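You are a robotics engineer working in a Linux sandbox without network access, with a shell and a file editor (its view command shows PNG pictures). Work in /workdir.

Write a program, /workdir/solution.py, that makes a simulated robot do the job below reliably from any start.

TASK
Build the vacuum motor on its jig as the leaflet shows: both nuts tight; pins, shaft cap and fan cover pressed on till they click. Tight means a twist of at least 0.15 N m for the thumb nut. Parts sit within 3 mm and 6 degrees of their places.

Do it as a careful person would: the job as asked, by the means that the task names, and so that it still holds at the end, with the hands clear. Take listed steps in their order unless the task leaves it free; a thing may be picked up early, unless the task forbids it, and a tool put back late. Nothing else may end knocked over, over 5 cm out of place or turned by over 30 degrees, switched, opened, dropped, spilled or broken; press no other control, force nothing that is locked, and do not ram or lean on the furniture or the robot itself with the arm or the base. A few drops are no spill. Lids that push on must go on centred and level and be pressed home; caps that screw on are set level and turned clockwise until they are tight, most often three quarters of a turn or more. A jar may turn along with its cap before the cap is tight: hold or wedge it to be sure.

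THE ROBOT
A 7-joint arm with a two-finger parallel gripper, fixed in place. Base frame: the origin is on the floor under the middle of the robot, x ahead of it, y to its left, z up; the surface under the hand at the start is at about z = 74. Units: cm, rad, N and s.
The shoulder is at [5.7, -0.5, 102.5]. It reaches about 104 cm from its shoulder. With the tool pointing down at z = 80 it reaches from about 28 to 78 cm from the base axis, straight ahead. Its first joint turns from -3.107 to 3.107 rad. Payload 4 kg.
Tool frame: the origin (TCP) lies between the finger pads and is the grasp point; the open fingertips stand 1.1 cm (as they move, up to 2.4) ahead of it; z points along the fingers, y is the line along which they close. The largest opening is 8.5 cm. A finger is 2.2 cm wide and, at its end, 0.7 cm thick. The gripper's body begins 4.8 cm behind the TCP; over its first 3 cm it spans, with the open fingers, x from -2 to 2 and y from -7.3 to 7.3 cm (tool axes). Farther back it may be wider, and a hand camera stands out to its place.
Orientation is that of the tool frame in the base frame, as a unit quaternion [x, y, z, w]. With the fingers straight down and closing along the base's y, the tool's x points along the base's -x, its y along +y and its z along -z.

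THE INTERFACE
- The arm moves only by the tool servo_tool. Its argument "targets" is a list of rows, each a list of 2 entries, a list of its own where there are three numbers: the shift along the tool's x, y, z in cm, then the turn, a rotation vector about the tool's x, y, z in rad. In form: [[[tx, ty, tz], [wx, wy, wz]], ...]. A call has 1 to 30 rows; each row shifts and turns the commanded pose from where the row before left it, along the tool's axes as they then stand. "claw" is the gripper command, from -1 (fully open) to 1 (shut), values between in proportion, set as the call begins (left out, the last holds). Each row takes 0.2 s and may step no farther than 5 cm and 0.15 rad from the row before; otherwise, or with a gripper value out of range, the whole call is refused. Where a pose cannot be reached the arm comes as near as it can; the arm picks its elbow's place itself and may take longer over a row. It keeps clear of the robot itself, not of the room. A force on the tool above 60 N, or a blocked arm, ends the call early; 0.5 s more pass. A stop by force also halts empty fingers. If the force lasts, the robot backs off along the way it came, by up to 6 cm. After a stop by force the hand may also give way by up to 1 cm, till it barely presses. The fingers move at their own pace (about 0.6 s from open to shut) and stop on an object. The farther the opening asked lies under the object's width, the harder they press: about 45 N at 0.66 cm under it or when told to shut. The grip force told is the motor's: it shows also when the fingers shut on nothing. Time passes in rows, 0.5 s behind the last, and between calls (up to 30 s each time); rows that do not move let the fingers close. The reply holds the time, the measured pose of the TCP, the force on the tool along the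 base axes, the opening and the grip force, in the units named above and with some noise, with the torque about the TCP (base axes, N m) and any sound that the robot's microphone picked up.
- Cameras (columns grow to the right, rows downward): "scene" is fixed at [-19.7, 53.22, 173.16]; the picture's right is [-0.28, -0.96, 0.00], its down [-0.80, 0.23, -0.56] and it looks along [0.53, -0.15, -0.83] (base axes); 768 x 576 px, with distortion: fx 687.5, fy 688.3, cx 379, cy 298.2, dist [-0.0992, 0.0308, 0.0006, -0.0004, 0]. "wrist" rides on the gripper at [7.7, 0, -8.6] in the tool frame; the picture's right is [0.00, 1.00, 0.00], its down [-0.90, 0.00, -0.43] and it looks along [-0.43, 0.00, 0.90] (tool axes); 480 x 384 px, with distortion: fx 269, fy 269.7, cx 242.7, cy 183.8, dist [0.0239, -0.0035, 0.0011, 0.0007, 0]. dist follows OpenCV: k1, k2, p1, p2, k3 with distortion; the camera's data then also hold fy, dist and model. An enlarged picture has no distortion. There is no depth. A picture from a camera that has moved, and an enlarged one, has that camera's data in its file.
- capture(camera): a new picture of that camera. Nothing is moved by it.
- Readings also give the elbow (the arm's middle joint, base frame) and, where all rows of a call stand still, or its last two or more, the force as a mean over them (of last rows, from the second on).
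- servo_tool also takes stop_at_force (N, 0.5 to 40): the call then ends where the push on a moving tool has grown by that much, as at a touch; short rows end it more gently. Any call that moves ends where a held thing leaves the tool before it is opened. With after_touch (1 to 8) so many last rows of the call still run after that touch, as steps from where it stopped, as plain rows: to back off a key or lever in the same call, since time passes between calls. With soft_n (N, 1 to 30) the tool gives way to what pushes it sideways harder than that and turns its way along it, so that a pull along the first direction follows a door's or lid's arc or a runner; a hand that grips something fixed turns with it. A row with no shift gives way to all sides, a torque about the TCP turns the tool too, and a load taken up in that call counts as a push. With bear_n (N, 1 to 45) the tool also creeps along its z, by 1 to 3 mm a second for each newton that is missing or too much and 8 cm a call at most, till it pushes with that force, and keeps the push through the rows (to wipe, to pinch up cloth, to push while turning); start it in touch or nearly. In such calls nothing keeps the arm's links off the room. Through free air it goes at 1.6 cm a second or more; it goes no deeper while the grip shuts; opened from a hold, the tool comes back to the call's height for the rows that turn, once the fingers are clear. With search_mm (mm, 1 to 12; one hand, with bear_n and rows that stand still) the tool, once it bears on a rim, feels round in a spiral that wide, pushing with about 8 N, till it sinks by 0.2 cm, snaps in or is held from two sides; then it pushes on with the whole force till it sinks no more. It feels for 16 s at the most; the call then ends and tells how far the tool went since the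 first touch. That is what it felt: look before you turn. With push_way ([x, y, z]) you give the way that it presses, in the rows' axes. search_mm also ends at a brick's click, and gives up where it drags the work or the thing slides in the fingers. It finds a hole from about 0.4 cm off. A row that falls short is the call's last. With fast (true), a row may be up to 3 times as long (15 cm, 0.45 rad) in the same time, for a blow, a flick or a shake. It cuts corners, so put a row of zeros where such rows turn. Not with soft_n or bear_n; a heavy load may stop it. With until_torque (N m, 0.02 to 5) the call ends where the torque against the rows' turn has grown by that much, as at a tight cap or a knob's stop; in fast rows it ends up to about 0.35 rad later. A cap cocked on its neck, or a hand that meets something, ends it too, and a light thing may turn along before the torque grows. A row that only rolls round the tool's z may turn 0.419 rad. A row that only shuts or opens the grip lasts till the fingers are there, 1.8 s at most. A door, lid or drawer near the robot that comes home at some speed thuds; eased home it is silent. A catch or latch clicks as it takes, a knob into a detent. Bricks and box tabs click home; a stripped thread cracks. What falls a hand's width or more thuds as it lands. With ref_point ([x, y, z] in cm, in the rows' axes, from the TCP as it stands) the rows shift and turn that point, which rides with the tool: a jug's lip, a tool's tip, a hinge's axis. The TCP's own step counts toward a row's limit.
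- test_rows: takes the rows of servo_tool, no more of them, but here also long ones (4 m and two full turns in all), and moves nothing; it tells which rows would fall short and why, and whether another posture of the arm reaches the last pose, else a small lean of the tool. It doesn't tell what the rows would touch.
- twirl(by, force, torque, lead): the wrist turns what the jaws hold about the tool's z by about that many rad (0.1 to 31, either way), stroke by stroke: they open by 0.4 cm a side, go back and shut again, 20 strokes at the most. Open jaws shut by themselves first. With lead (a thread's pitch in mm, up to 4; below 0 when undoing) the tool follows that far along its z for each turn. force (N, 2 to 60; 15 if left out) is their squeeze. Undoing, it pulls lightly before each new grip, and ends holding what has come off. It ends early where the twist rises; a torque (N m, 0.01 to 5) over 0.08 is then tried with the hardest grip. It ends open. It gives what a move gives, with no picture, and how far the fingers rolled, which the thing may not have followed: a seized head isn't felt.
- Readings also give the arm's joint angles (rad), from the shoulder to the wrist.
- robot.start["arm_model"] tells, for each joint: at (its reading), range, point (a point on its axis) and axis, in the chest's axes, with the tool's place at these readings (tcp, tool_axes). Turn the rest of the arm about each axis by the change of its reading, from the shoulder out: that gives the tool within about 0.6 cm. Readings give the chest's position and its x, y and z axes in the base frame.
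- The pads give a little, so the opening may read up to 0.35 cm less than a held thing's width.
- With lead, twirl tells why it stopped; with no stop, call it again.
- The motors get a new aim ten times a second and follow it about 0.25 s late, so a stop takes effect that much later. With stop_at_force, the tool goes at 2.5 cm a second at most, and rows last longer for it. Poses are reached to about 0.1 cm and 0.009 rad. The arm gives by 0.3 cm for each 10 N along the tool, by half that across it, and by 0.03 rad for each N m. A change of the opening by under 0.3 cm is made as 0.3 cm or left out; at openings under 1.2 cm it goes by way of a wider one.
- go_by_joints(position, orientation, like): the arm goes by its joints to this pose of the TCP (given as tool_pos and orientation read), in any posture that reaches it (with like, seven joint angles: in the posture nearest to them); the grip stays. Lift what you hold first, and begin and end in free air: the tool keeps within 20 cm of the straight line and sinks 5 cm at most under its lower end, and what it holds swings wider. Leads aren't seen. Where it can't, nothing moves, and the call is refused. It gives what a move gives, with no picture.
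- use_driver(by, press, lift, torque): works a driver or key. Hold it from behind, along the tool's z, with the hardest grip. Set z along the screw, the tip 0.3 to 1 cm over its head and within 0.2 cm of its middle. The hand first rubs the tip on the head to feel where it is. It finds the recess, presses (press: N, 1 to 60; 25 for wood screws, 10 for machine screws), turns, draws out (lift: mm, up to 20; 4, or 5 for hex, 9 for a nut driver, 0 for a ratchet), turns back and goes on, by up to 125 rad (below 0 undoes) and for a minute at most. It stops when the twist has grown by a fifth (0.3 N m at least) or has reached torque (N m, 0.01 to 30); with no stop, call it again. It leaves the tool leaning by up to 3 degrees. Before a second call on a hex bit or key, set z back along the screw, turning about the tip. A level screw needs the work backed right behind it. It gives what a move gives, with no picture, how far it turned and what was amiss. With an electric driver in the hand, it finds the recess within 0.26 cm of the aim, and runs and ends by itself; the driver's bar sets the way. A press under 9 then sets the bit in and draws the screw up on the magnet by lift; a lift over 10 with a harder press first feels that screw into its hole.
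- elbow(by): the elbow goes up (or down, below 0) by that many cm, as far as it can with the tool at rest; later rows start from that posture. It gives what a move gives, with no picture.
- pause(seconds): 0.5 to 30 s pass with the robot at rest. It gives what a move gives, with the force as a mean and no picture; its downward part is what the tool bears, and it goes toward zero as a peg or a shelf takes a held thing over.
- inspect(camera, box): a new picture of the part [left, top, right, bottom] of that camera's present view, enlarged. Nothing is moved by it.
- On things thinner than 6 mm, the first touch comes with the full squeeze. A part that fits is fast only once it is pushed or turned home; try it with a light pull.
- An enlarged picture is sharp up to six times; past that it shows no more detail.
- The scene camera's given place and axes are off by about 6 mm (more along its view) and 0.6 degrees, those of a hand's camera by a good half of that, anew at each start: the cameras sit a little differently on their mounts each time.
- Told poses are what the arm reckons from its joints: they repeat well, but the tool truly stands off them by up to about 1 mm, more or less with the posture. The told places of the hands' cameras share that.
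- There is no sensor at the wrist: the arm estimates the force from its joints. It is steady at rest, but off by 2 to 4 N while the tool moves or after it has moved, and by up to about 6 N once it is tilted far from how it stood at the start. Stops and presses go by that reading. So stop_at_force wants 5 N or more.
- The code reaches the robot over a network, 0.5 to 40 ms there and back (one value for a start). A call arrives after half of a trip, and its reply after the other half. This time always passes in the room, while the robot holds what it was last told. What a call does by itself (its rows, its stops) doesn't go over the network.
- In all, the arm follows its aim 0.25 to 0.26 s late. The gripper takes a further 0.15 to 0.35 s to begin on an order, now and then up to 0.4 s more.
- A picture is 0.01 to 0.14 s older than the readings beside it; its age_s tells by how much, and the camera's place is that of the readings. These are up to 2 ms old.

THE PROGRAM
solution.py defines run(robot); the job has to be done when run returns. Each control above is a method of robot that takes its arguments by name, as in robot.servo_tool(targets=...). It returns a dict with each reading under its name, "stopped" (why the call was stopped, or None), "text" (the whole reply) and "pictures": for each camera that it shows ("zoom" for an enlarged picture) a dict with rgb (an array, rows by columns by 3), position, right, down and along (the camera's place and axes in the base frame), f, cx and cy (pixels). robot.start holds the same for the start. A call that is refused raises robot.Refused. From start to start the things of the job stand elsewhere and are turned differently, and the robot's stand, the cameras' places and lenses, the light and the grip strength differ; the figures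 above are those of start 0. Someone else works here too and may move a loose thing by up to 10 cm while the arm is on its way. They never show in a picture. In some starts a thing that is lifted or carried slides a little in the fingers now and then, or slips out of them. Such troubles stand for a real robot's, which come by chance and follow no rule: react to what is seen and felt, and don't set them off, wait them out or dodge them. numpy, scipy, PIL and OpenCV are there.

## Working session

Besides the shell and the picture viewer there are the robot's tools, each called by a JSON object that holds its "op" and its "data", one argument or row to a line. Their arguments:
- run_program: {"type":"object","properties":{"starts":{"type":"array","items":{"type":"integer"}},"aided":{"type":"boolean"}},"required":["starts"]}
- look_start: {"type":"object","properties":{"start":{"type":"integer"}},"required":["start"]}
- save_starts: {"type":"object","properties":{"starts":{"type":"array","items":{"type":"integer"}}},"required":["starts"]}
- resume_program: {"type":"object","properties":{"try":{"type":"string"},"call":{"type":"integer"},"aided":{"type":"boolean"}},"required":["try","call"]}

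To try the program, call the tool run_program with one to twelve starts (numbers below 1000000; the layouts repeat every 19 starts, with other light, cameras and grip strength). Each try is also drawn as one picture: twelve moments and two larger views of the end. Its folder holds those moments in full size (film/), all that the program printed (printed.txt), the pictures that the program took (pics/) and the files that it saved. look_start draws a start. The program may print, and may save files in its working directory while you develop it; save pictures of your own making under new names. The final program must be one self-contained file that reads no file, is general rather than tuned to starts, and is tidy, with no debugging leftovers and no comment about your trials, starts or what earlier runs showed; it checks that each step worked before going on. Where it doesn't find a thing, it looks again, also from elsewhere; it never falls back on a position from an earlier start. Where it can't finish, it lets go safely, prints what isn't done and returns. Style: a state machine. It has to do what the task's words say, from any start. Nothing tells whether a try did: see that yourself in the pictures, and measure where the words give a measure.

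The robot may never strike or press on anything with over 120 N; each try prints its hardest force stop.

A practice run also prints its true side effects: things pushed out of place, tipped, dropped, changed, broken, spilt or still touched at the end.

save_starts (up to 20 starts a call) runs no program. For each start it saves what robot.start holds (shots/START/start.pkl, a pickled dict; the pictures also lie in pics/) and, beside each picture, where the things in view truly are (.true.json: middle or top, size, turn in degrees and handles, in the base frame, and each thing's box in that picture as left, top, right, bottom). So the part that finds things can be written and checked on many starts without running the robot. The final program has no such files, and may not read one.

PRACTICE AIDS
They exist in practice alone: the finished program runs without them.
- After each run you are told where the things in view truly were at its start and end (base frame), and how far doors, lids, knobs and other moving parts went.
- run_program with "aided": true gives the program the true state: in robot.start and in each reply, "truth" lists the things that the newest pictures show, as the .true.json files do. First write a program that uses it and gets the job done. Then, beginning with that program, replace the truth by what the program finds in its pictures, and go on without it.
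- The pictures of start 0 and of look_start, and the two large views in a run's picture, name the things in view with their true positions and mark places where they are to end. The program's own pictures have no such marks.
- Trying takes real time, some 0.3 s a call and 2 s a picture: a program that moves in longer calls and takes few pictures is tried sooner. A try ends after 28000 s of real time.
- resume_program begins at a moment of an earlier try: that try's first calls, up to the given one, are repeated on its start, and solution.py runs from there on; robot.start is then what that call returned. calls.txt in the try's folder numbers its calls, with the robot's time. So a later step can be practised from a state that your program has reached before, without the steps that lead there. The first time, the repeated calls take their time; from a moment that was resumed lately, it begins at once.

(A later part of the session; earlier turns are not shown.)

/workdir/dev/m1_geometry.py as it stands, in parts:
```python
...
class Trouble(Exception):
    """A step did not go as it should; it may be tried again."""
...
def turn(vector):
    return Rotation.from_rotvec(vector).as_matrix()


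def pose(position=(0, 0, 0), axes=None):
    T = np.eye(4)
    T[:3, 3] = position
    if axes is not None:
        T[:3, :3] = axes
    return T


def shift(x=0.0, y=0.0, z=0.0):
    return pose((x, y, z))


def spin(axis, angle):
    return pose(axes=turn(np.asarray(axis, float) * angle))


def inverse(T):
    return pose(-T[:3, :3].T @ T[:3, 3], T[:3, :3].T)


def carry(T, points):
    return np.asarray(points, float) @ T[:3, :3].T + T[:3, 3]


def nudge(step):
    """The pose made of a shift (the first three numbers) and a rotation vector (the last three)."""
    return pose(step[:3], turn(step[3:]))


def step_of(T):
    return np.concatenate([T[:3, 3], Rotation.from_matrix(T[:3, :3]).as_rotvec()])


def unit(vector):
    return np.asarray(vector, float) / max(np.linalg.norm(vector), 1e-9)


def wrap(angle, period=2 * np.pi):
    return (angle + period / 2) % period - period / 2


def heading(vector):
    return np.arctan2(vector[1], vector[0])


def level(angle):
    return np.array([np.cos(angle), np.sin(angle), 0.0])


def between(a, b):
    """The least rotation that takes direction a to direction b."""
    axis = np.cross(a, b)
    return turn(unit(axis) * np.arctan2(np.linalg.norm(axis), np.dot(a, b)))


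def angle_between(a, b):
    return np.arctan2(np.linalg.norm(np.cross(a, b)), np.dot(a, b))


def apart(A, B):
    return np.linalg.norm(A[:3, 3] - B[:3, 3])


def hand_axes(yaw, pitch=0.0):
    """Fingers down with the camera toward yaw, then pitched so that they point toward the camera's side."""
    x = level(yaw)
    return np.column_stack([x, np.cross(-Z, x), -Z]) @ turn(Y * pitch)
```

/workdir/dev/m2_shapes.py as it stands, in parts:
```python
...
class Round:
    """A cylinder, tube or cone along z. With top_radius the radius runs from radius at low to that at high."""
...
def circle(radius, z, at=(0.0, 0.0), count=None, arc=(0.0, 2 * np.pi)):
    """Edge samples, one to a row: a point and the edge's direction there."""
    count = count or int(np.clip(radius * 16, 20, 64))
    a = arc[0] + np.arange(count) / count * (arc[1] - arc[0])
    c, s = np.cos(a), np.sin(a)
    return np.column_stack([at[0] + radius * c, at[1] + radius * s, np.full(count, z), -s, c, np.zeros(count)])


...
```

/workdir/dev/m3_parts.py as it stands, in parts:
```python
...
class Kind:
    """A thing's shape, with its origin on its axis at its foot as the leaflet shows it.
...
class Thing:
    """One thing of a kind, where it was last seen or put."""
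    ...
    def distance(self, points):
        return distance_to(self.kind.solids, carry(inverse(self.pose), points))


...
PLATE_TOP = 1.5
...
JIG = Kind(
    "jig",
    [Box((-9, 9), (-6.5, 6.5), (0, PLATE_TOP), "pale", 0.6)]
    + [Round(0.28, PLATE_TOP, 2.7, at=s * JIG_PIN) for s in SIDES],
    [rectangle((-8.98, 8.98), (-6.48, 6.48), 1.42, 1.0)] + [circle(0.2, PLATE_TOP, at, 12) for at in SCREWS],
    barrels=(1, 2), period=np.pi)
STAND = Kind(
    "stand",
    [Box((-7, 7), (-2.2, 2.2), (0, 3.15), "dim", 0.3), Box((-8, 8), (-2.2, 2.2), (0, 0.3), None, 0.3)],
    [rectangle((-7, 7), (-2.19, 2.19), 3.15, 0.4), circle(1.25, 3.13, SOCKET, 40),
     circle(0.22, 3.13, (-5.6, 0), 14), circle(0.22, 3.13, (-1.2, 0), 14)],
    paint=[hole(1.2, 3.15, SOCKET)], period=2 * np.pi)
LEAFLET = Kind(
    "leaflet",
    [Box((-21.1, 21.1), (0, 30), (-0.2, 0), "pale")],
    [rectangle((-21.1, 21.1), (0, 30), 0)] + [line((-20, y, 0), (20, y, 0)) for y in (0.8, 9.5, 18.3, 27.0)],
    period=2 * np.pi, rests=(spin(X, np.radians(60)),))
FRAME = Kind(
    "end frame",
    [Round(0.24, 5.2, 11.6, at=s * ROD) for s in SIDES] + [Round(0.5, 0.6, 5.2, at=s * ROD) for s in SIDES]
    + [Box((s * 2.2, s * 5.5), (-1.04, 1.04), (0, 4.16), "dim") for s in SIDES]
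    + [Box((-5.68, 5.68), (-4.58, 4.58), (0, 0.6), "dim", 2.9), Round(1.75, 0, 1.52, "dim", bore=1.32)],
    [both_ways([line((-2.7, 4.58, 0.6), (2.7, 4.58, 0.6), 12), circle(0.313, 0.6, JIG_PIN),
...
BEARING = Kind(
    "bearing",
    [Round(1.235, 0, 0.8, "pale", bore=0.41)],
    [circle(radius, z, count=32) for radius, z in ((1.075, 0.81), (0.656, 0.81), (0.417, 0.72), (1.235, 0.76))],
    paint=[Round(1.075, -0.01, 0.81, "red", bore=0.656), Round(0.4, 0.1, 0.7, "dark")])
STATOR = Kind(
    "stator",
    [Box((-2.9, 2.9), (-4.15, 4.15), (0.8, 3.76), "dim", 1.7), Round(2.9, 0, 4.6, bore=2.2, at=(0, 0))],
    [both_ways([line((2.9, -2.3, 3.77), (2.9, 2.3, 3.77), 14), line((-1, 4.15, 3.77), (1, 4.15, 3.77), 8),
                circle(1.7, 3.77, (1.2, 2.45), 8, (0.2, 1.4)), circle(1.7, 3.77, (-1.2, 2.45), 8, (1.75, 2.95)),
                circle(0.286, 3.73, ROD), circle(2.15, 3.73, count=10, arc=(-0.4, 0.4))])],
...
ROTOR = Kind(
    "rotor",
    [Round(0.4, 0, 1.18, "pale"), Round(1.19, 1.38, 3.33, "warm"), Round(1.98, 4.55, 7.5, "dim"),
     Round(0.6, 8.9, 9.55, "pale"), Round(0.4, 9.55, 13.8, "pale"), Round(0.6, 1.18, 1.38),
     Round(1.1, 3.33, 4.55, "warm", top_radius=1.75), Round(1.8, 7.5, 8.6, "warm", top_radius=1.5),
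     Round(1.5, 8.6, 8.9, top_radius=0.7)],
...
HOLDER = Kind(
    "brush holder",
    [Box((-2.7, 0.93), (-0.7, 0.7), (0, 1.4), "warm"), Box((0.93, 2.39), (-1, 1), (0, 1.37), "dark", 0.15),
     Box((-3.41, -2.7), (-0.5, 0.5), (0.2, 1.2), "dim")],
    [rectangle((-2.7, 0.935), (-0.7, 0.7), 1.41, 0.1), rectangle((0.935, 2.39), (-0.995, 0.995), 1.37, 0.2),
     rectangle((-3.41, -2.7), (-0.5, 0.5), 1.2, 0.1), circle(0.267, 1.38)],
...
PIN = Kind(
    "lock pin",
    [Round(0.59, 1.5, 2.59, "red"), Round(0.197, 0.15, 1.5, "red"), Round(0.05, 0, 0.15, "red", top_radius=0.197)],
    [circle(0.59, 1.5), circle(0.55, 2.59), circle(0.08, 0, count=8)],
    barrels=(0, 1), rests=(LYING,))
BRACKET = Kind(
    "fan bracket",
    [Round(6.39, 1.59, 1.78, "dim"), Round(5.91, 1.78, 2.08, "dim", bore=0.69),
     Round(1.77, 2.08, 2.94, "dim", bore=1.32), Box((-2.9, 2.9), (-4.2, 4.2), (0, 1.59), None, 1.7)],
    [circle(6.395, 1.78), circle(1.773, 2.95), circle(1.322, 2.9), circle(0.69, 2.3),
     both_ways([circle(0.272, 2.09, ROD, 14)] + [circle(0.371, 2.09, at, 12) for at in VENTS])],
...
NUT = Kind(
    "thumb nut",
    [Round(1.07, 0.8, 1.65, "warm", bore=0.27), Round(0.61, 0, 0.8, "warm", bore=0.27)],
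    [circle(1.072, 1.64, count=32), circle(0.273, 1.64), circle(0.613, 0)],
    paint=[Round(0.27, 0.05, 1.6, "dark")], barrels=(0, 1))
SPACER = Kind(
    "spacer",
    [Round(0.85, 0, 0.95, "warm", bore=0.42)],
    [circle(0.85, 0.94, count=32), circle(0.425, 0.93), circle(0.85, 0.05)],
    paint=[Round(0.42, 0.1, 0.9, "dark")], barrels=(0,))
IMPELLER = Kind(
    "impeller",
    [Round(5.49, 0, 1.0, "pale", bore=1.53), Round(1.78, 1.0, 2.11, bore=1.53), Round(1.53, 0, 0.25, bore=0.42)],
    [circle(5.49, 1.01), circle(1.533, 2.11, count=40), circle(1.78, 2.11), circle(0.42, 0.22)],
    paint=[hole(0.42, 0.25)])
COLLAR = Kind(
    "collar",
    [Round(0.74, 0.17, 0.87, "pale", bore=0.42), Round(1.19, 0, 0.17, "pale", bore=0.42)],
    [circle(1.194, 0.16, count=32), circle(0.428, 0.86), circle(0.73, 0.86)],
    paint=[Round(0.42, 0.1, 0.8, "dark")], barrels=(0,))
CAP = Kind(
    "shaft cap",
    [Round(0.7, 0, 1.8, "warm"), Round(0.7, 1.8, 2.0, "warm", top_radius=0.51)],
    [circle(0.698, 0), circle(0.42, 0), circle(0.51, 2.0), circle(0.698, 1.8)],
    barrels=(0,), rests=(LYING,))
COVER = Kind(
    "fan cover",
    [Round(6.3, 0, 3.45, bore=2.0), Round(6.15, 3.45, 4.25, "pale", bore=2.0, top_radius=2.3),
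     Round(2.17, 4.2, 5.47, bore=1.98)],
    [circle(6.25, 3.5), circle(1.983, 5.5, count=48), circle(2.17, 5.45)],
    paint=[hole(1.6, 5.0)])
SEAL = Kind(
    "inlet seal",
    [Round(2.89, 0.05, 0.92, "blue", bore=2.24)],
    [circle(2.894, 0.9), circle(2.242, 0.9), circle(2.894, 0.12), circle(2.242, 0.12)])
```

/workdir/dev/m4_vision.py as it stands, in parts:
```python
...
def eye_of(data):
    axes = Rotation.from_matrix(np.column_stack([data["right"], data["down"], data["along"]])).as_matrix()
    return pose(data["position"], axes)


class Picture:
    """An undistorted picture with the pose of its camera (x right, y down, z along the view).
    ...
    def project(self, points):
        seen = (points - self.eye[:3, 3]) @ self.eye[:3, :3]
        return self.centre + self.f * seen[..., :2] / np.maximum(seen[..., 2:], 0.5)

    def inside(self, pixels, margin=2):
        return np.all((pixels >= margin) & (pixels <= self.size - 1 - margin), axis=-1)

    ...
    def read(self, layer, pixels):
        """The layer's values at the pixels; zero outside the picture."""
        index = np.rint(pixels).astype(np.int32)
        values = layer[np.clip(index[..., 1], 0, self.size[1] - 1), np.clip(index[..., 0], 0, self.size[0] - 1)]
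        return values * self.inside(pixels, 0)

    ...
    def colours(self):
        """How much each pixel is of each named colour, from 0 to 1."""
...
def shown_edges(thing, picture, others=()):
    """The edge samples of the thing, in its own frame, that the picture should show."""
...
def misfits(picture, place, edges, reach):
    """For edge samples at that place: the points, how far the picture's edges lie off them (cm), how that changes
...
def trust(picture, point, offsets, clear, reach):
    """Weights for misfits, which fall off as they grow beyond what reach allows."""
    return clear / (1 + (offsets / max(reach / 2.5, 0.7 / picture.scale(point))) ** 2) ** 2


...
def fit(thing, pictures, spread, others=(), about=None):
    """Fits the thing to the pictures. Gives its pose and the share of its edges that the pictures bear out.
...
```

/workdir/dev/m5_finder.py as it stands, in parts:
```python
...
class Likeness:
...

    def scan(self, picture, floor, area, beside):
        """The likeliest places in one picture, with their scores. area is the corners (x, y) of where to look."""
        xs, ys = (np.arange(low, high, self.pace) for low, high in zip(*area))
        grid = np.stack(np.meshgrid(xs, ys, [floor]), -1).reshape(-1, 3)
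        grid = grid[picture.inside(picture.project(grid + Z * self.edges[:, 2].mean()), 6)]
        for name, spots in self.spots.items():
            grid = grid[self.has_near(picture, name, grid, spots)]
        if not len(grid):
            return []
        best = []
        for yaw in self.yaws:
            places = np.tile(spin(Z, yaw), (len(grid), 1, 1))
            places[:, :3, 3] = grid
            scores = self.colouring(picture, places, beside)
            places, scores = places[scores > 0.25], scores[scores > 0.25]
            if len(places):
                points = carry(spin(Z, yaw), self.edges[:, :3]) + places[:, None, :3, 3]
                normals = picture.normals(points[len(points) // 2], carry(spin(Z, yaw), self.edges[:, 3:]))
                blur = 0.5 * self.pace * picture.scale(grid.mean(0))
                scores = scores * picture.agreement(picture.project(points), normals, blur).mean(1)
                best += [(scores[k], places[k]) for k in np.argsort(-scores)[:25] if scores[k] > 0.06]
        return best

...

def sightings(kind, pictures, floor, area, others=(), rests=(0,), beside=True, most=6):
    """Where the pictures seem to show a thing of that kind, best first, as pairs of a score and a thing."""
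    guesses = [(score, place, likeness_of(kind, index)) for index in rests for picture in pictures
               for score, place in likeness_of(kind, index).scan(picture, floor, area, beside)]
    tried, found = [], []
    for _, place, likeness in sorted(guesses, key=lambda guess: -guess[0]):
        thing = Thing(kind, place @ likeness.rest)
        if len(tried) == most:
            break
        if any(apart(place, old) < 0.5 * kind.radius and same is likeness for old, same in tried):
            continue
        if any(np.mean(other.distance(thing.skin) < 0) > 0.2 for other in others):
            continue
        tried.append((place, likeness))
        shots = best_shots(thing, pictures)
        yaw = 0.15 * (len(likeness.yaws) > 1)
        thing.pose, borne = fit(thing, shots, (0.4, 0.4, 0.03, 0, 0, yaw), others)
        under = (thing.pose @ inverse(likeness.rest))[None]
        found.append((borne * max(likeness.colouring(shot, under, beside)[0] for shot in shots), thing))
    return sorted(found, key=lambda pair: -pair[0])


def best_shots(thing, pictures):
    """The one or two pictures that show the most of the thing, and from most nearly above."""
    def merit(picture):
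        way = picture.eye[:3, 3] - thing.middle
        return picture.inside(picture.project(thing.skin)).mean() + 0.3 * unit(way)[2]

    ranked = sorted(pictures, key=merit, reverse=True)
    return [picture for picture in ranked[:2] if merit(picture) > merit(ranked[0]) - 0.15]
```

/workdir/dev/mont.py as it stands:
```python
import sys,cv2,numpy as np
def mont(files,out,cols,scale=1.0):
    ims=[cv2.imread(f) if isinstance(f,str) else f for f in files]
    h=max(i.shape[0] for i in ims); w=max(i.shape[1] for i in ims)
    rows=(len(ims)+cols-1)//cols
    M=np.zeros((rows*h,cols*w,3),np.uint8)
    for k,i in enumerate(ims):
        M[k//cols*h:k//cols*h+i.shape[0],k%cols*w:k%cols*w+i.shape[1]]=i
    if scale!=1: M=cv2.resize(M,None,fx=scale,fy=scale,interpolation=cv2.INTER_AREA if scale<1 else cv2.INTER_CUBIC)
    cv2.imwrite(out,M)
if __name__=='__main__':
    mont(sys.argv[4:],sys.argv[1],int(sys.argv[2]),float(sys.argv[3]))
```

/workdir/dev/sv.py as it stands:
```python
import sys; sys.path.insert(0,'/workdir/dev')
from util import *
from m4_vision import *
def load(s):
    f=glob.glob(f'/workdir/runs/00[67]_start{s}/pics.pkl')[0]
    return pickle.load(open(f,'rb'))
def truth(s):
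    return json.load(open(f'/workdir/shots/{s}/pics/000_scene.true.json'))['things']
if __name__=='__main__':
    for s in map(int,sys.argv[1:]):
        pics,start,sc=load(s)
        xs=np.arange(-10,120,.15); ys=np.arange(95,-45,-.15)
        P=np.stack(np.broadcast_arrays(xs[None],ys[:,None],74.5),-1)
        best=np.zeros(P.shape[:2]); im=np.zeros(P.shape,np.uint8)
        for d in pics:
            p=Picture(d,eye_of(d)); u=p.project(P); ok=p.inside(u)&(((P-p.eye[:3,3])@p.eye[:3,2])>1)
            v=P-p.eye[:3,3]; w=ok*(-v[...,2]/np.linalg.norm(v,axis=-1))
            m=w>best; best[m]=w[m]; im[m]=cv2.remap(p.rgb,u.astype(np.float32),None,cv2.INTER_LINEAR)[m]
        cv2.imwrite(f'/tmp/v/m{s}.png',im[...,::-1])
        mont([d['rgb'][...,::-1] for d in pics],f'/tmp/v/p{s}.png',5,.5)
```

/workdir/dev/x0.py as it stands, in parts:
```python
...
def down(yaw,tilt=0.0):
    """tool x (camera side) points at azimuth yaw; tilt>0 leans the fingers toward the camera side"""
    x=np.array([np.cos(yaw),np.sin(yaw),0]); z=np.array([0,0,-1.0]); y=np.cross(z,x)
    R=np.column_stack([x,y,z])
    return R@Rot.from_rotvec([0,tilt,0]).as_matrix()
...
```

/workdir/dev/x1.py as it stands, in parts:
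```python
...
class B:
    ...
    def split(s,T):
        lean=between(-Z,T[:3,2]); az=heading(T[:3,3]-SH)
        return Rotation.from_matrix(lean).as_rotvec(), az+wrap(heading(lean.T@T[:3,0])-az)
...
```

```bash
cd /workdir/dev
cat > m6_hand.py <<'E'
from m5_finder import *


# ---------------------------------------------------------------- the hand's shape and the arm's reach

SHOULDER = np.array([6.0, 0.0, 102.5])
UPPER_ARM, FOREARM, WRIST = 42.1, 31.4, 30.95
WIDEST = 8.52
PAD = 1.1


def tip_of(opening):
    """How far the fingertips stand ahead of the TCP."""
    return np.sqrt(5.715 ** 2 - (opening / 2 - 0.49) ** 2) - 3.28


def tip_corners(opening):
    return np.array([(x, s * (opening / 2 + y), tip_of(opening)) for x in (-PAD, PAD) for y in (0, 0.7) for s in SIDES])


def hand_at(tool, opening):
    return Thing(hand_kind(round(float(opening), 1)), tool)


@lru_cache(None)
def hand_kind(opening):
    """The gripper in the tool frame; what lies farther from the fingertips has more of a margin round it."""
    gap, tip = opening / 2, tip_of(opening)
    finger = [(PAD, gap, gap + 0.7, tip - 3.75, tip), (0.7, gap, gap + 1.35, tip - 3.9, tip - 0.62),
              (1.4, gap, gap + 3.0, tip - 6.1, tip - 3.8), (1.5, gap + 1.5, 7.1, -9.0, tip - 4.6)]
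    solids = [Box((-x, x), (s * y0, s * y1), (z0, z1)) for x, y0, y1, z0, z1 in finger for s in SIDES]
    solids += [Box((-2.0, 2.0), (-5.5, 5.5), (-10.2, max(tip - 6.0, -4.8))),
               Box((-5.9, 0), (-2.1, 2.1), (-12.5, -7.9)), Box((6.0, 10.5), (-2.8, 2.8), (-14.0, -7.7)),
               Box((0, 8.4), (-5.0, 5.0), (-17.2, -13.2)), Round(4.1, -14, -10.0), Round(5.2, -36, -14)]
    return Kind("hand", solids, [np.zeros((0, 6))])


def posture(tool):
    """With the elbow up: the elbow, the wrist, and how near the arm is to a limit (below 0 it is beyond one)."""
    wrist = tool[:3, 3] - WRIST * tool[:3, 2]
    way = wrist - SHOULDER
    length = np.linalg.norm(way)
    across = np.cross(Z, level(heading(way)))
    raised = np.arccos(np.clip((UPPER_ARM ** 2 + length ** 2 - FOREARM ** 2) / (2 * UPPER_ARM * length), -1, 1))
    elbow = SHOULDER + turn(-across * raised) @ way * UPPER_ARM / length
    forearm = unit(wrist - elbow)
    axes = np.column_stack([-np.cross(across, forearm), -across, forearm]).T @ tool[:3, :3]
    bend = angle_between(Z, axes[:, 2])
    swing = wrap(heading(axes[:, 2]), np.pi)
    roll = heading(between(axes[:, 2], Z) @ axes[:, 0]) - swing
    return elbow, wrist, min((72.6 - length) / 10, (length - 29) / 10, 1.9 - bend, 2.7 - abs(roll))


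def within_reach(tool):
    """The pose, drawn toward the robot as far as the arm's length asks."""
    way = tool[:3, 3] - WRIST * tool[:3, 2] - SHOULDER
    over = np.linalg.norm(way[:2]) - np.sqrt(72.4 ** 2 - way[2] ** 2)
    return pose(-max(over, 0.0) * level(heading(way))) @ tool


def gap_between(one, others, most):
    """The least distance between one thing and the others, or most where it is more than that."""
    skin = one.skin
    for other in others:
        if one.distance(other.middle) < other.kind.radius + most:
            near = skin[np.linalg.norm(skin - other.middle, axis=1) < other.kind.radius + most]
            if len(near):
                most = min(most, other.distance(near).min())
            if most > 0 and other.kind.radius < 10:
                most = min(most, one.distance(other.skin).min())
            if most <= 0:
                break
    return most


def clearance(tool, opening, things, floor, most=0.5):
    """How far hand and forearm keep from the things; below 0 where they touch them or the floor, or can't be there."""
    elbow, wrist, slack = posture(tool)
    hand = hand_at(tool, opening)
    if slack < 0 or hand.skin[:, 2].min() < floor + 0.05:
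        return -1.0
    forearm = np.linspace(wrist, elbow, 9)
    for thing in things:
        if thing.middle[2] + thing.kind.radius > forearm[:, 2].min() - 7:
            most = min(most, thing.distance(forearm).min() - 6.0)
    return gap_between(hand, things, most)


def lean_and_yaw(tool):
    """The tool's turn as a lean from straight down (a rotation vector) and a yaw from the way out from the robot."""
    lean = between(-Z, tool[:3, 2])
    return Rotation.from_matrix(lean).as_rotvec(), wrap(heading(lean.T @ tool[:3, 0]) - heading(tool[:3, 3] - SHOULDER))


def swing_path(start, goal):
    """Poses from start to goal on an arc round the robot, the hand never turning its back on the way out."""
    def polar(tool):
        way, (lean, yaw) = tool[:3, 3] - SHOULDER, lean_and_yaw(tool)
        return np.array([np.linalg.norm(way[:2]), heading(way), way[2], yaw, *(turn(-Z * heading(way)) @ lean)])

    first, last = polar(start), polar(goal)
    change = np.abs(last - first)
    count = 1 + int(max(np.linalg.norm([change[0], change[1] * max(first[0], last[0]), change[2]]) / 4.2,
                        (abs(last[1] + last[3] - first[1] - first[3]) + np.linalg.norm(change[4:])) / 0.13))
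    return [pose(SHOULDER + radius * level(bearing) + Z * height,
                 turn(turn(Z * bearing) @ lean) @ hand_axes(bearing + yaw))
            for radius, bearing, height, yaw, *lean in np.linspace(first, last, count + 1)[1:]]


def straight_path(start, goal, pace=4.0):
    """Poses on the straight line from start to goal, no more than a row apart."""
    step = step_of(inverse(start) @ goal)
    count = 1 + int(max(np.linalg.norm(step[:3]) / pace, np.linalg.norm(step[3:]) / 0.13))
    return [start @ nudge(step * k / count) for k in range(1, count + 1)]
E
cat > m7_arm.py <<'E'
from m6_hand import *


# ---------------------------------------------------------------- the robot

STILL = [[0.0, 0.0, 0.0], [0.0, 0.0, 0.0]]


class Dropped(Trouble):
    """What the fingers held is no longer between them."""


class Arm:
    """Moves the tool and takes pictures with the hand's camera."""

    def __init__(self, robot):
        self.robot = robot
        self.lens = robot.start["pictures"]["wrist"]
        self.drift = np.zeros(6)
        self.mounts, self.mount_error = [], np.eye(4)
        self.held, self.held_width = None, 0.0
        self.note(robot.start)
        self.mount = inverse(self.told) @ eye_of(self.lens)

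    def note(self, reply):
        self.reply, self.opening = reply, reply["opening"]
        self.told = pose(reply["tool_pos"], Rotation.from_quat(reply["orientation"]).as_matrix())
        before = getattr(self, "pose", None)
        self.pose = pose(self.told[:3, 3] + self.drift[:3], turn(self.drift[3:]) @ self.told[:3, :3])
        if self.held:
            self.held.pose = self.pose @ inverse(before) @ self.held.pose
            if self.opening < self.held_width - min(0.6, 0.55 * self.held_width):
                raise Dropped(f"the {self.held.kind.name} left the fingers")
        return reply

    def run(self, path, rest=1, **options):
        """Goes through the poses, and tells why it stopped short of the last one, if it did."""
        steps = [step_of(inverse(a) @ b) for a, b in zip([self.pose] + path, path)]
        rows = [[step[:3].tolist(), step[3:].tolist()] for step in steps] + [STILL] * rest
        for first in range(0, len(rows), 30):
            stopped = self.note(self.robot.servo_tool(targets=rows[first:first + 30], **options))["stopped"]
            if stopped:
                return stopped
        return None

    def move(self, goal, within=0.4, pace=4.0, **options):
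        """Goes straight to the goal, and again where it ends too far off."""
        for _ in range(3):
            stopped = self.run(straight_path(self.pose, goal, pace), **options)
            if stopped or apart(self.pose, goal) < within:
                return stopped
        return None

    def feel(self, way, force, pace=0.5):
        """Goes along way (a shift in the base frame) till the push has grown by force; tells whether it did."""
        return bool(self.run(straight_path(self.pose, pose(way) @ self.pose, pace), stop_at_force=force))

    def bear(self, way, force, seconds, **options):
        """Pushes along the direction way with that force."""
        way = (self.pose[:3, :3].T @ way).tolist()
        rows = [STILL] * int(seconds / 0.2)
        return self.note(self.robot.servo_tool(targets=rows, bear_n=force, push_way=way, **options))

    def open_to(self, opening):
        self.held = None
        self.note(self.robot.servo_tool(targets=[STILL], claw=float(np.clip(1 - 2 * opening / WIDEST, -1, 1))))

    def rise(self, height):
        return self.move(within_reach(shift(z=height) @ self.pose), within=1.0)

    def picture(self, points=None, box=(0, 0, 480, 384)):
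        """A picture, enlarged round the points or to the box."""
        if points is not None:
            seen = carry(inverse(self.pose @ self.mount @ self.mount_error), points)
            pixels = [self.lens["cx"], self.lens["cy"]] + self.lens["f"] * seen[:, :2] / np.maximum(seen[:, 2:], 1)
            size = np.array(self.lens["rgb"].shape[1::-1])
            low, high = np.clip(pixels.min(0), 0, size), np.clip(pixels.max(0), 0, size)
            half = size * np.clip(((high - low) / size).max(), 1 / 6, 1) / 2
            middle = np.clip((low + high) / 2, half, size - half)
            box = np.concatenate([middle - half, middle + half])
        data = self.robot.inspect(camera="wrist", box=[int(round(edge)) for edge in box])["pictures"]["zoom"]
        eye = eye_of(data)
        if self.mounts is not None:
            self.mounts.append(step_of(inverse(self.told @ self.mount) @ eye))
        tool = eye @ inverse(self.mount)
        self.drift = np.concatenate([tool[:3, 3] - self.told[:3, 3], step_of(tool @ inverse(self.told))[3:]])
        self.note(self.reply)
        return Picture(data, eye @ self.mount_error, hand_at(self.pose, self.opening))

    def picture_of(self, thing, margin=0.8):
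        return self.picture(np.vstack([thing.skin + s * margin * axis for s in SIDES for axis in (X, Y, Z)]))

    def settle_mount(self, error):
        """Fixes the camera's told place on the tool as the mean of those seen, and how its true place differs."""
        self.mount, self.mounts, self.mount_error = self.mount @ nudge(np.mean(self.mounts, axis=0)), None, error

    def view_pose(self, point, distance, yaw, slant):
        """The tool's pose that shows the point in the free upper half of the picture.

        The camera is on the hand's side toward yaw and looks that way, slant from straight down."""
        ray = turn(Y * 0.2) @ self.mount[:3, 2]
        axes = hand_axes(yaw, slant + angle_between(ray, Z))
        return pose(point - axes @ (self.mount[:3, 3] + distance * ray), axes)
E
```

```text
(no output)
```

```bash
cd /workdir/dev; cat > m8_bench.py <<'E'
from m7_arm import *


# ---------------------------------------------------------------- what is known of the bench

LARGE = (BRACKET, IMPELLER, COVER, FRAME, STATOR, ROTOR, SEAL)
SMALL = (HOLDER, HOLDER, BEARING, BEARING, NUT, NUT, SPACER, COLLAR, CAP, PIN, PIN)
LIKELY = 0.22
MAP_CORNER, MAP_SIZE, MAP_CELL = np.array([-60.0, -120.0]), (380, 480), 0.5


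class Bench:
    """Keeps track of the fixtures, the loose parts and the parts that are built in."""

    def __init__(self, arm):
        self.arm, self.floor = arm, 74.0
        self.jig = self.stand = self.leaflet = None
        self.loose, self.built, self.missing = [], [], list(LARGE + SMALL)
        cells = np.moveaxis(np.indices(MAP_SIZE), 0, -1) * MAP_CELL + MAP_CORNER
        self.cells = np.dstack([cells, np.full(MAP_SIZE, self.floor)])
        self.table = np.zeros(MAP_SIZE, bool)

    def things(self, but=None):
        return [thing for thing in [self.jig, self.stand, self.leaflet] + self.built + self.loose
                if thing not in (None, but)]

    # ------------------------------------------------------------ getting about

    def route(self, goal):
        """Poses that take the hand, and what it holds, up, across and down to the goal; None if there are none."""
        arm, things = self.arm, self.things(but=self.arm.held)

        def free(tool, margin):
            load = arm.held and Thing(arm.held.kind, tool @ inverse(arm.pose) @ arm.held.pose)
            if load and (gap_between(load, things, margin) < margin or load.skin[:, 2].min() < self.floor + margin):
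                return False
            return clearance(tool, arm.opening, things, self.floor + margin, margin) >= margin

        for margin in (2.0, 0.6):
            for extra in (0, 3, 6, 10, 14, 19, 25):
                height = max(arm.pose[2, 3], goal[2, 3]) + extra
                up, over = (within_reach(shift(z=height - tool[2, 3]) @ tool) for tool in (arm.pose, goal))
                across = [within_reach(tool) for tool in swing_path(up, over)]
                if all(free(tool, margin) for tool in across):
                    path = [arm.pose]
                    for tool in [up] + across + [goal]:
                        if not np.allclose(tool, path[-1], atol=0.01):
                            path += straight_path(path[-1], tool, 4.8, 0.145)
                    return path[1:]
        return None

    def travel(self, goal):
        arm = self.arm
        for _ in range(2):
            path = self.route(goal)
            if path and not arm.run(path) and apart(arm.pose, goal) < 2.0:
                return arm.move(goal)
            self.regroup()
        raise Trouble("the arm finds no way there")

    def regroup(self):
        """Brings the arm to an easy posture high over the bench."""
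        arm = self.arm
        arm.rise(max(0.0, self.floor + 34 - arm.pose[2, 3]))
        bearing = heading(arm.pose[:3, 3] - SHOULDER)
        axes = Rotation.from_matrix(hand_axes(bearing)).as_quat()
        place = SHOULDER * [1, 1, 0] + 46 * level(bearing) + (self.floor + 36) * Z
        arm.note(arm.robot.go_by_joints(position=place.tolist(), orientation=axes.tolist(),
                                        like=[bearing, 0.3, 0, 1.5, 0, 1.3, 0]))

    def view(self, point, distance, swing=0.0, slant=0.0):
        """Takes the camera to where it looks at the point, as nearly in the way asked as arm and room allow."""
        arm, bearing = self.arm, heading(point - SHOULDER)
        ways = [(abs(more) + abs(aside) * 0.6 + back / 25, more, aside, back) for back in (0, 6, 14)
                for more in (0, 0.15, 0.3, 0.45, 0.6, 0.8, -0.2) for aside in (0, -0.4, 0.4, -0.9, 0.9, -1.5, 1.5)]
        for _, more, aside, back in sorted(ways):
            tool = arm.view_pose(point, distance + back, bearing + np.clip(swing + aside, -2.2, 2.2), slant + more)
            if clearance(tool, arm.opening, self.things(but=arm.held), self.floor + 2, 2.0) >= 2.0:
                return self.travel(tool)
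        raise Trouble("the camera can't get there")

    # ------------------------------------------------------------ looking over the whole bench

    def sweep(self, offset=0.0):
        """Pictures from an arc round the robot, to both sides for as long as the mat shows in them."""
        arm, pictures = self.arm, []
        first = heading((self.jig.middle if self.jig else arm.pose[:3, 3]) - SHOULDER) + offset
        rings = [(42, 42, 0.0), (64, 42, 0.0), (88, 47, 0.45)]
        for bearings in (first - 0.48 * np.arange(5), first + 0.48 * np.arange(1, 6)):
            for bearing in bearings[np.abs(bearings) < 2.6]:
                shots = []
                for radius, distance, slant in rings:
                    point = SHOULDER * [1, 1, 0] + radius * level(bearing) + self.floor * Z
                    self.travel(arm.view_pose(point, distance, bearing, slant))
                    shots += [arm.picture(box=box) for box in ((15, 10, 265, 210), (215, 10, 465, 210))]
                rings.reverse()
                shots = [shot for shot in shots if shot.colours["mat"].mean() > 0.1]
                pictures += shots
                if len(shots) < 3:
                    break
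        return pictures

    def map_table(self, pictures):
        """Finds the table's outline and the leaflet's foot from where the mat shows."""
        mat, seen = np.zeros(MAP_SIZE, bool), np.zeros(MAP_SIZE, bool)
        for picture in pictures:
            pixels = picture.project(self.cells)
            seen |= picture.inside(pixels)
            mat |= picture.read(picture.colours["mat"], pixels) > 0.6
        outline = hull_of(largest_patch(ndimage.binary_opening(mat, iterations=3)))
        self.table = cv2.fillConvexPoly(np.zeros(MAP_SIZE, np.uint8), outline[:, ::-1].copy(), 1) > 0
        covered = ndimage.binary_erosion(self.table, iterations=4) & seen & ~mat
        for thing in self.things(but=self.leaflet):
            covered[covered] = thing.distance(self.cells[covered] + 0.5 * Z) > 2.0
        covered = largest_patch(ndimage.binary_opening(covered, iterations=3))
        if covered.sum() * MAP_CELL ** 2 > 150:
            corners = cv2.approxPolyDP(hull_of(covered), 4, True)[:, 0] * MAP_CELL + MAP_CORNER
            sides = [(np.append((a + b) / 2, self.floor), np.append(b - a, 0))
                     for a, b in zip(corners, np.roll(corners, -1, 0))]
            back = self.cells[covered].mean(0) - self.jig.middle
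            middle, side = max(sides, key=lambda s: np.cross(s[1], unit(back))[2])
            self.leaflet = Thing(LEAFLET, pose(middle) @ spin(Z, heading(side)) @ spin(X, np.radians(60)))

    def area(self):
        return MAP_CORNER, MAP_CORNER + np.array(MAP_SIZE) * MAP_CELL

    def on_table(self, point, margin=0.0):
        index = np.rint((point[:2] + margin * circle(1, 0, count=8)[:, :2] - MAP_CORNER) / MAP_CELL).astype(int)
        return self.table[tuple(np.clip(index, 0, np.array(MAP_SIZE) - 1).T)].all()

    def find_fixtures(self, pictures):
        for name, kind in (("jig", JIG), ("stand", STAND)):
            found = sightings(kind, pictures, self.floor, self.things())
            if getattr(self, name) is None and found and found[0][0] > LIKELY:
                setattr(self, name, found[0][1])
        return self.jig is not None and self.stand is not None

    def find_missing(self, pictures, fallen=False):
        """Looks in the pictures for the parts whose places aren't known; with fallen, however they may lie."""
        for group in [[kind] for kind in LARGE] + [list(dict.fromkeys(SMALL))]:
            found = []
            for kind in (kind for kind in group if kind in self.missing):
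                rests = range(len(kind.rests)) if fallen else (0,)
                found += sightings(kind, pictures, self.floor, self.things(), rests)
                if fallen or kind.radius < 2:
                    for shelf, height in self.shelves():
                        found += sightings(kind, pictures, height, self.things(), rests, shelf)
            for score, thing in sorted(found, key=lambda pair: -pair[0]):
                if score > LIKELY and thing.kind in self.missing and not any(overlap(thing, t) for t in self.things()):
                    self.missing.remove(thing.kind)
                    self.loose.append(thing)

    def shelves(self):
        """The flat things on which a small part may lie, each with the height of its top."""
        tops = {JIG: PLATE_TOP, IMPELLER: 1.0, BRACKET: 2.08, STAND: 3.15}
        return [(thing, thing.pose[2, 3] + tops[thing.kind]) for thing in self.things()
                if thing.kind in tops and thing not in self.built]

    def calibrate(self):
        """Looks at the jig from several sides, which tells both where it is and how the camera sits on the hand."""
        arm, jig, pictures = self.arm, self.jig, []
        for swing, slant in ((-1.9, 0.1), (-1.0, 0.55), (0.0, -0.1), (0.0, 0.6), (1.0, 0.55), (1.9, 0.1)):
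            self.view(jig.middle, 29, swing, slant)
            pictures.append(arm.picture_of(jig, 1.2))
        jig.pose, error = fit_mount(jig, pictures, self.things())
        arm.settle_mount(error)
        self.floor = jig.pose[2, 3]


def hull_of(patch):
    return cv2.convexHull(np.argwhere(patch).astype(np.int32))[:, 0]


def largest_patch(mask):
    labels, count = ndimage.label(mask)
    return labels == 1 + np.argmax(np.bincount(labels.ravel(), minlength=count + 2)[1:])
E
python3 - <<'E'
s=open('m6_hand.py').read()
s=s.replace("def straight_path(start, goal, pace=4.0):","def straight_path(start, goal, pace=4.0, turn_pace=0.13):").replace("np.linalg.norm(step[3:]) / 0.13))\n    return [start","np.linalg.norm(step[3:]) / turn_pace))\n    return [start")
open('m6_hand.py','w').write(s)
s=open('m4_vision.py').read()
s+='''

def fit_mount(thing, pictures, others):
    """Fits a level thing and the camera's place on the hand together; gives the thing's pose and the camera's error."""
    eyes, step = [picture.eye for picture in pictures], np.zeros(12)
    spread = np.array([2.0, 2.0, 1.0, 0.002, 0.002, 0.1, 0.4, 0.4, 0.4, 0.008, 0.008, 0.008])
    about, place = pose(thing.middle), thing.pose
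    for slack, reach in ((0.5, 0.1), (0.1, 0.1), (0.0, 0.1), (0.0, 0.08), (0.0, 0.06), (0.0, 0.06)):
        matrix, pull = np.diag(spread ** -2.0), -step / spread ** 2
        for picture in pictures:
            seen = Thing(thing.kind, place)
            if slack:
                seen.pose, _ = fit(seen, [picture], slack * np.array([1, 1, 0.5, 0.02, 0.02, 0.06]), others=())
            edges = shown_edges(seen, picture, [other for other in others if other is not thing])
            points, offsets, slopes, clear = misfits(picture, seen.pose, edges, reach)
            weights = trust(picture, thing.middle, offsets, clear, reach) / 0.06 ** 2
            offsets = offsets + (slopes * (points - carry(place, edges[:, :3]))).sum(1)
            own = slopes @ picture.eye[:3, :3]
            rows = np.hstack([slopes, np.cross(points - about[:3, 3], slopes),
                              -own, -np.cross(carry(inverse(picture.eye), points), own)])
            matrix, pull = matrix + rows.T * weights @ rows, pull + rows.T * weights @ offsets
        step = step + np.linalg.solve(matrix, pull)
        place = about @ nudge(step[:6]) @ inverse(about) @ thing.pose
        for picture, eye in zip(pictures, eyes):
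            picture.eye = eye @ nudge(step[6:])
    return place, nudge(step[6:])
'''
open('m4_vision.py','w').write(s)
s=open('m5_finder.py').read()
a=s.index('    def scan('); b=s.index('        for name, spots in self.spots.items():\n            grid')
s=s[:a]+'''    def scan(self, picture, floor, shelf):
        """The likeliest places in one picture, with their scores: on the mat, or on top of the thing shelf."""
        rays = (np.array([(0, 0), (1, 0), (0, 1), (1, 1)]) * picture.size - picture.centre) / picture.f
        rays = np.column_stack([rays, np.ones(4)]) @ picture.eye[:3, :3].T
        seen = picture.eye[:3, 3] + rays * ((floor - picture.eye[2, 3]) / np.minimum(rays[:, 2], -0.4))[:, None]
        seen, beside = (shelf.skin, False) if shelf else (seen, True)
        xs, ys = (np.arange(seen[:, k].min(), seen[:, k].max(), self.pace) for k in (0, 1))
        grid = np.stack(np.meshgrid(xs, ys, [floor]), -1).reshape(-1, 3)
        grid = grid[picture.inside(picture.project(grid + Z * self.edges[:, 2].mean()), 6)]
        grid = grid[shelf.distance(grid) < 0.1] if shelf else grid
'''+s[b:]
s=s.replace("def sightings(kind, pictures, floor, area, others=(), rests=(0,), beside=True, most=6):","def sightings(kind, pictures, floor, others=(), rests=(0,), shelf=None, most=6):")
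s=s.replace("scan(picture, floor, area, beside)]","scan(picture, floor, shelf)]").replace("under, beside)[0] for shot","under, not shelf)[0] for shot")
s=s.replace("if any(np.mean(other.distance(thing.skin) < 0) > 0.2 for other in others):","if any(overlap(thing, other) for other in others):")
s=s.replace('''def best_shots(''','''def overlap(one, other):
    """Whether two things would stand in each other, so that one of them can't be there."""
    if np.linalg.norm(one.middle - other.middle) > one.kind.radius + other.kind.radius:
        return False
    small, large = sorted((one, other), key=lambda thing: thing.kind.radius)
    return np.mean(large.distance(small.skin) < 0.05) > 0.3 or np.linalg.norm(one.middle - other.middle) < 1.0


def best_shots(''')
open('m5_finder.py','w').write(s)
E
cat > dbg.py <<'E'
"""development hooks: logging, pickling, drawing"""
import sys,os,time,pickle,copyreg,json
sys.path.insert(0,'/workdir/dev')
import m3_parts as P3, m4_vision as V, m6_hand as H
from m8_bench import *
np.set_printoptions(suppress=True,precision=3,linewidth=200)
KINDS={k.name:k for k in vars(P3).values() if isinstance(k,Kind)}
def _kind(n,o=None): return KINDS[n] if o is None else hand_kind(o)
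def _red(k):
    if k.name=='hand': return _kind,('hand',round(float(2*(k.solids[1].middle[1]-k.solids[1].half[1])),1))
    return _kind,(k.name,)
copyreg.pickle(Kind,_red)
def _pic(d,eye,hand): return Picture(d,eye,hand)
copyreg.pickle(Picture,lambda p:(_pic,({'rgb':p.rgb,'f':p.f,'cx':p.centre[0],'cy':p.centre[1]},p.eye,p.hand)))
def log(*a):
    with open('log.txt','a') as f: print(*a,file=f)
def overlay(p,things,others=(),gamma=.8,col=(255,0,255)):
    im=np.ascontiguousarray((255*(p.rgb[...,::-1]/255.)**gamma).astype(np.uint8))
    for t in things:
        E=shown_edges(t,p,others)
        for u in p.project(carry(t.pose,E[:,:3])): cv2.circle(im,(int(round(u[0]*8)),int(round(u[1]*8))),8,col,-1,cv2.LINE_AA,3)
    return im
def pstr(T): return '%s yaw %.1f tilt %.1f'%(T[:3,3].round(3),np.degrees(heading(T[:3,0])),np.degrees(angle_between(T[:3,2],Z)))
NAMES={FRAME:'end frame',STATOR:'wound stator',ROTOR:'wound rotor',BRACKET:'fan bracket',SPACER:'shaft spacer',IMPELLER:'fan impeller',COLLAR:'flanged collar',SEAL:'inlet seal',BEARING:'motor bearing',HOLDER:'brush holder',CAP:'shaft cap',COVER:'fan cover',PIN:'lock pin',NUT:'thumb nut'}
E
cat > ../solution.py <<'E'
import sys; sys.path.insert(0,'/workdir/dev')
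from dbg import *
import m8_bench
def run(robot):
    arm=Arm(robot); b=Bench(arm)
    b.regroup()
    t=time.time(); pics=b.sweep(); log('sweep',len(pics),time.time()-t,arm.reply['time'])
    pickle.dump(pics,open('sweep.pkl','wb'))
    log(b.find_fixtures(pics))
    old=m8_bench.fit_mount
    def fm(j,p,o):
        pickle.dump((j,p,o),open('cal.pkl','wb')); return old(j,p,o)
    m8_bench.fit_mount=fm
    b.calibrate(); log(pstr(b.jig.pose),step_of(arm.mount_error),arm.mount[:3,3],arm.reply['time'],time.time()-t)
E
```

```text
(no output)
```

{"op": "run_program", "data": {
  "starts": [0,16],
  "aided": true
}}

```text
start 0: the program crashed; ended at 74 s after 77 calls; force stops 0; side effects: none; picture: runs/008_start0/film.png
truly, at the start (base frame, cm): end frame middle [25.2, 42.9, 79.8], turned -14.0 degrees; wound stator middle [13.8, 56.0, 76.3], turned -139.0 degrees; wound rotor middle [55.9, 0.4, 76.0], turned -8.0 degrees; fan bracket middle [23.2, 70.0, 75.5], turned -80.0 degrees; shaft spacer middle [35.6, 48.5, 74.5], turned -54.0 degrees; fan impeller middle [40.8, 56.9, 75.0], turned -44.0 degrees; flanged collar middle [48.6, 22.7, 74.5], turned -15.0 degrees; inlet seal middle [54.6, 43.1, 74.5], turned 122.0 degrees; motor bearing middle [35.4, 21.6, 74.4], turned 52.0 degrees; brush holder middle [29.1, 31.4, 74.7], turned 56.0 degrees; motor bearing middle [67.5, -3.2, 74.4], turned 170.0 degrees; brush holder middle [48.9, 46.7, 74.7], turned -140.0 degrees; shaft cap middle [62.3, 38.0, 74.7], turned 169.0 degrees; fan cover middle [80.7, 10.7, 76.7], turned -14.0 degrees; lock pin middle [67.4, 5.3, 74.6], turned -108.0 degrees; lock pin middle [54.7, 48.3, 74.6], turned 79.0 degrees
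truly, at the end (base frame, cm): end frame middle [25.2, 42.9, 79.8], turned -14.0 degrees; wound stator middle [13.8, 56.0, 76.3], turned -139.0 degrees; wound rotor middle [55.9, 0.4, 76.0], turned -8.0 degrees; fan bracket middle [23.2, 70.0, 75.5], turned -80.0 degrees; shaft spacer middle [35.6, 48.5, 74.5], turned -54.0 degrees; fan impeller middle [40.8, 56.9, 75.0], turned -44.0 degrees; flanged collar middle [48.6, 22.7, 74.5], turned -15.0 degrees; inlet seal middle [54.6, 43.1, 74.5], turned 122.0 degrees; motor bearing middle [35.4, 21.6, 74.4], turned 52.0 degrees; brush holder middle [29.1, 31.4, 74.7], turned 56.0 degrees; motor bearing middle [67.5, -3.2, 74.4], turned 170.0 degrees; brush holder middle [48.9, 46.7, 74.7], turned -140.0 degrees; shaft cap middle [62.3, 38.0, 74.7], turned 169.0 degrees; fan cover middle [80.7, 10.7, 76.7], turned -14.0 degrees; lock pin middle [67.4, 5.3, 74.6], turned -108.0 degrees; lock pin middle [54.7, 48.3, 74.6], turned 79.0 degrees
Traceback (most recent call last):
  File "solution.py", line 7, in run
    t=time.time(); pics=b.sweep(); log('sweep',len(pics),time.time()-t,arm.reply['time'])
                        ~~~~~~~^^
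  File "/workdir/dev/m8_bench.py", line 94, in sweep
    self.travel(arm.view_pose(point, distance, bearing, slant))
    ~~~~~~~~~~~^^^^^^^^^^^^^^^^^^^^^^^^^^^^^^^^^^^^^^^^^^^^^^^^
  File "/workdir/dev/m8_bench.py", line 58, in travel
    self.regroup()
    ~~~~~~~~~~~~^^
  File "/workdir/dev/m8_bench.py", line 68, in regroup
    arm.note(arm.robot.go_by_joints(position=place.tolist(), orientation=axes.tolist(),
             ~~~~~~~~~~~~~~~~~~~~~~^^^^^^^^^^^^^^^^^^^^^^^^^^^^^^^^^^^^^^^^^^^^^^^^^^^^
Refused: it found no way there; nothing moved

start 16: the program crashed; ended at 74 s after 86 calls; force stops 0; side effects: none; picture: runs/008_start16/film.png
truly, at the start (base frame, cm): end frame middle [35.2, 27.8, 79.8], turned 118.0 degrees; wound stator middle [26.5, 46.1, 76.3], turned -27.0 degrees; wound rotor middle [88.5, -9.5, 76.0], turned 92.0 degrees; fan bracket middle [42.6, 49.8, 75.5], turned -131.0 degrees; shaft spacer middle [73.3, 17.0, 74.5], turned 99.0 degrees; fan impeller middle [51.4, 36.8, 75.0], turned 45.0 degrees; flanged collar middle [78.4, -13.0, 74.5], turned -48.0 degrees; inlet seal middle [88.4, -0.7, 74.5], turned 67.0 degrees; motor bearing middle [75.4, -9.7, 74.4], turned -104.0 degrees; brush holder middle [52.6, 10.1, 74.7], turned -23.0 degrees; motor bearing middle [77.8, 25.2, 74.4], turned -97.0 degrees; brush holder middle [44.2, 19.9, 74.7], turned 93.0 degrees; shaft cap middle [63.3, -2.3, 74.7], turned 45.0 degrees; fan cover middle [100.1, 13.0, 76.7], turned 179.0 degrees; lock pin middle [76.5, -3.2, 74.6], turned 79.0 degrees; lock pin middle [71.1, 26.4, 74.6], turned 178.0 degrees
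truly, at the end (base frame, cm): end frame middle [35.2, 27.8, 79.8], turned 118.0 degrees; wound stator middle [26.5, 46.1, 76.3], turned -27.0 degrees; wound rotor middle [88.5, -9.5, 76.0], turned 92.0 degrees; fan bracket middle [42.6, 49.8, 75.5], turned -131.0 degrees; shaft spacer middle [73.3, 17.0, 74.5], turned 99.0 degrees; fan impeller middle [51.4, 36.8, 75.0], turned 45.0 degrees; flanged collar middle [78.4, -13.0, 74.5], turned -48.0 degrees; inlet seal middle [88.4, -0.7, 74.5], turned 67.0 degrees; motor bearing middle [75.4, -9.7, 74.4], turned -104.0 degrees; brush holder middle [52.6, 10.1, 74.7], turned -23.0 degrees; motor bearing middle [77.8, 25.2, 74.4], turned -97.0 degrees; brush holder middle [44.2, 19.9, 74.7], turned 93.0 degrees; shaft cap middle [63.3, -2.3, 74.7], turned 45.0 degrees; fan cover middle [100.1, 13.0, 76.7], turned 179.0 degrees; lock pin middle [76.5, -3.2, 74.6], turned 79.0 degrees; lock pin middle [71.1, 26.4, 74.6], turned 178.0 degrees
Traceback (most recent call last):
  File "solution.py", line 14, in run
    b.calibrate(); log(pstr(b.jig.pose),step_of(arm.mount_error),arm.mount[:3,3],arm.reply['time'],time.time()-t)
    ~~~~~~~~~~~^^
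  File "/workdir/dev/m8_bench.py", line 163, in calibrate
    self.view(jig.middle, 29, swing, slant)
              ^^^^^^^^^^
AttributeError: 'NoneType' object has no attribute 'middle'
```

```bash
cd /workdir; cat runs/008*/log.txt; python3 -c "import numpy as np;print(np.load('dev/delta0.npy'))"
```

```text
sweep 27 46.114015340805054 73.7
False
[ 2.36235380e-01  2.70584053e-01  2.02885411e-02  6.81540154e-06
  3.29585497e-03 -4.66743722e-03]
```

```bash
cd /workdir; cat >> dev/dbg.py <<'E'
class Spy:
    """logs every call"""
    def __init__(s,robot,n=0): s.r=robot; s.n=n; s.start=robot.start; s.Refused=robot.Refused
    def __getattr__(s,name):
        f=getattr(s.r,name)
        def g(**k):
            try: r=f(**k)
            except Exception as e:
                s.n+=1; log('#%d'%s.n,name,'REFUSED',e); raise
            s.n+=1
            if name not in('inspect','capture'):
                o={a:(np.round(b,2).tolist() if not isinstance(b,(bool,str)) else b) for a,b in k.items() if a not in('targets','like','orientation')}
                known=('stopped','text','time','tool_pos','orientation','wrist_force','wrist_torque','opening','grip_force','joint angles','elbow','pictures','truth','chest position','chest axes',"joints allow a turn about the tool's z of")
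                if 'tool_pos' in r:
                    log('#%d'%s.n,name[:5],len(k.get('targets',[])),o or '','t',r['time'],r['tool_pos'],'F',r['wrist_force'],'o',r['opening'],'q',np.round(r['joint angles'],1).tolist() if r['stopped'] else '',r['stopped'] or '',{a:b for a,b in r.items() if a not in known} or '')
                else: log('#%d'%s.n,name,r['text'])
                if name=='twirl' or 'bear_n' in k: log('   TEXT',' / '.join(l for l in r['text'].split('\n') if not l.startswith(('time','tool_pos','orientation','joint','elbow','chest','opening'))))
            return r
        return g
E
tail -12 runs/008_start0/calls.txt; cd dev; python3 - <<'E'
from dbg import *
from mont import mont
P=pickle.load(open('/workdir/runs/008_start16/sweep.pkl','rb'))
mont([p.rgb[...,::-1] for p in P],'/tmp/v/a.png',7,.35)
print([(round(s,2),t.middle) for s,t in sightings(JIG,P,74.)])
E
```

```text
65 61.4 s inspect
66 61.5 s inspect
67 63.2 s servo_tool
68 64.2 s servo_tool
69 64.2 s inspect
70 64.2 s inspect
71 66.4 s servo_tool
72 67.3 s servo_tool
73 67.4 s inspect
74 67.4 s inspect
75 72.6 s servo_tool
76 73.5 s servo_tool
[(np.float32(0.15), array([59.183, 20.291, 75.35 ])), (np.float32(0.13), array([90.685, 34.561, 75.351])), (np.float32(0.08), array([62.694, 23.747, 75.347])), (np.float32(0.07), array([50.277, 32.275, 75.351])), (np.float32(0.04), array([74.58 ,  7.798, 75.351])), (np.float32(0.03), array([45.143, 49.118, 75.35 ]))]
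```

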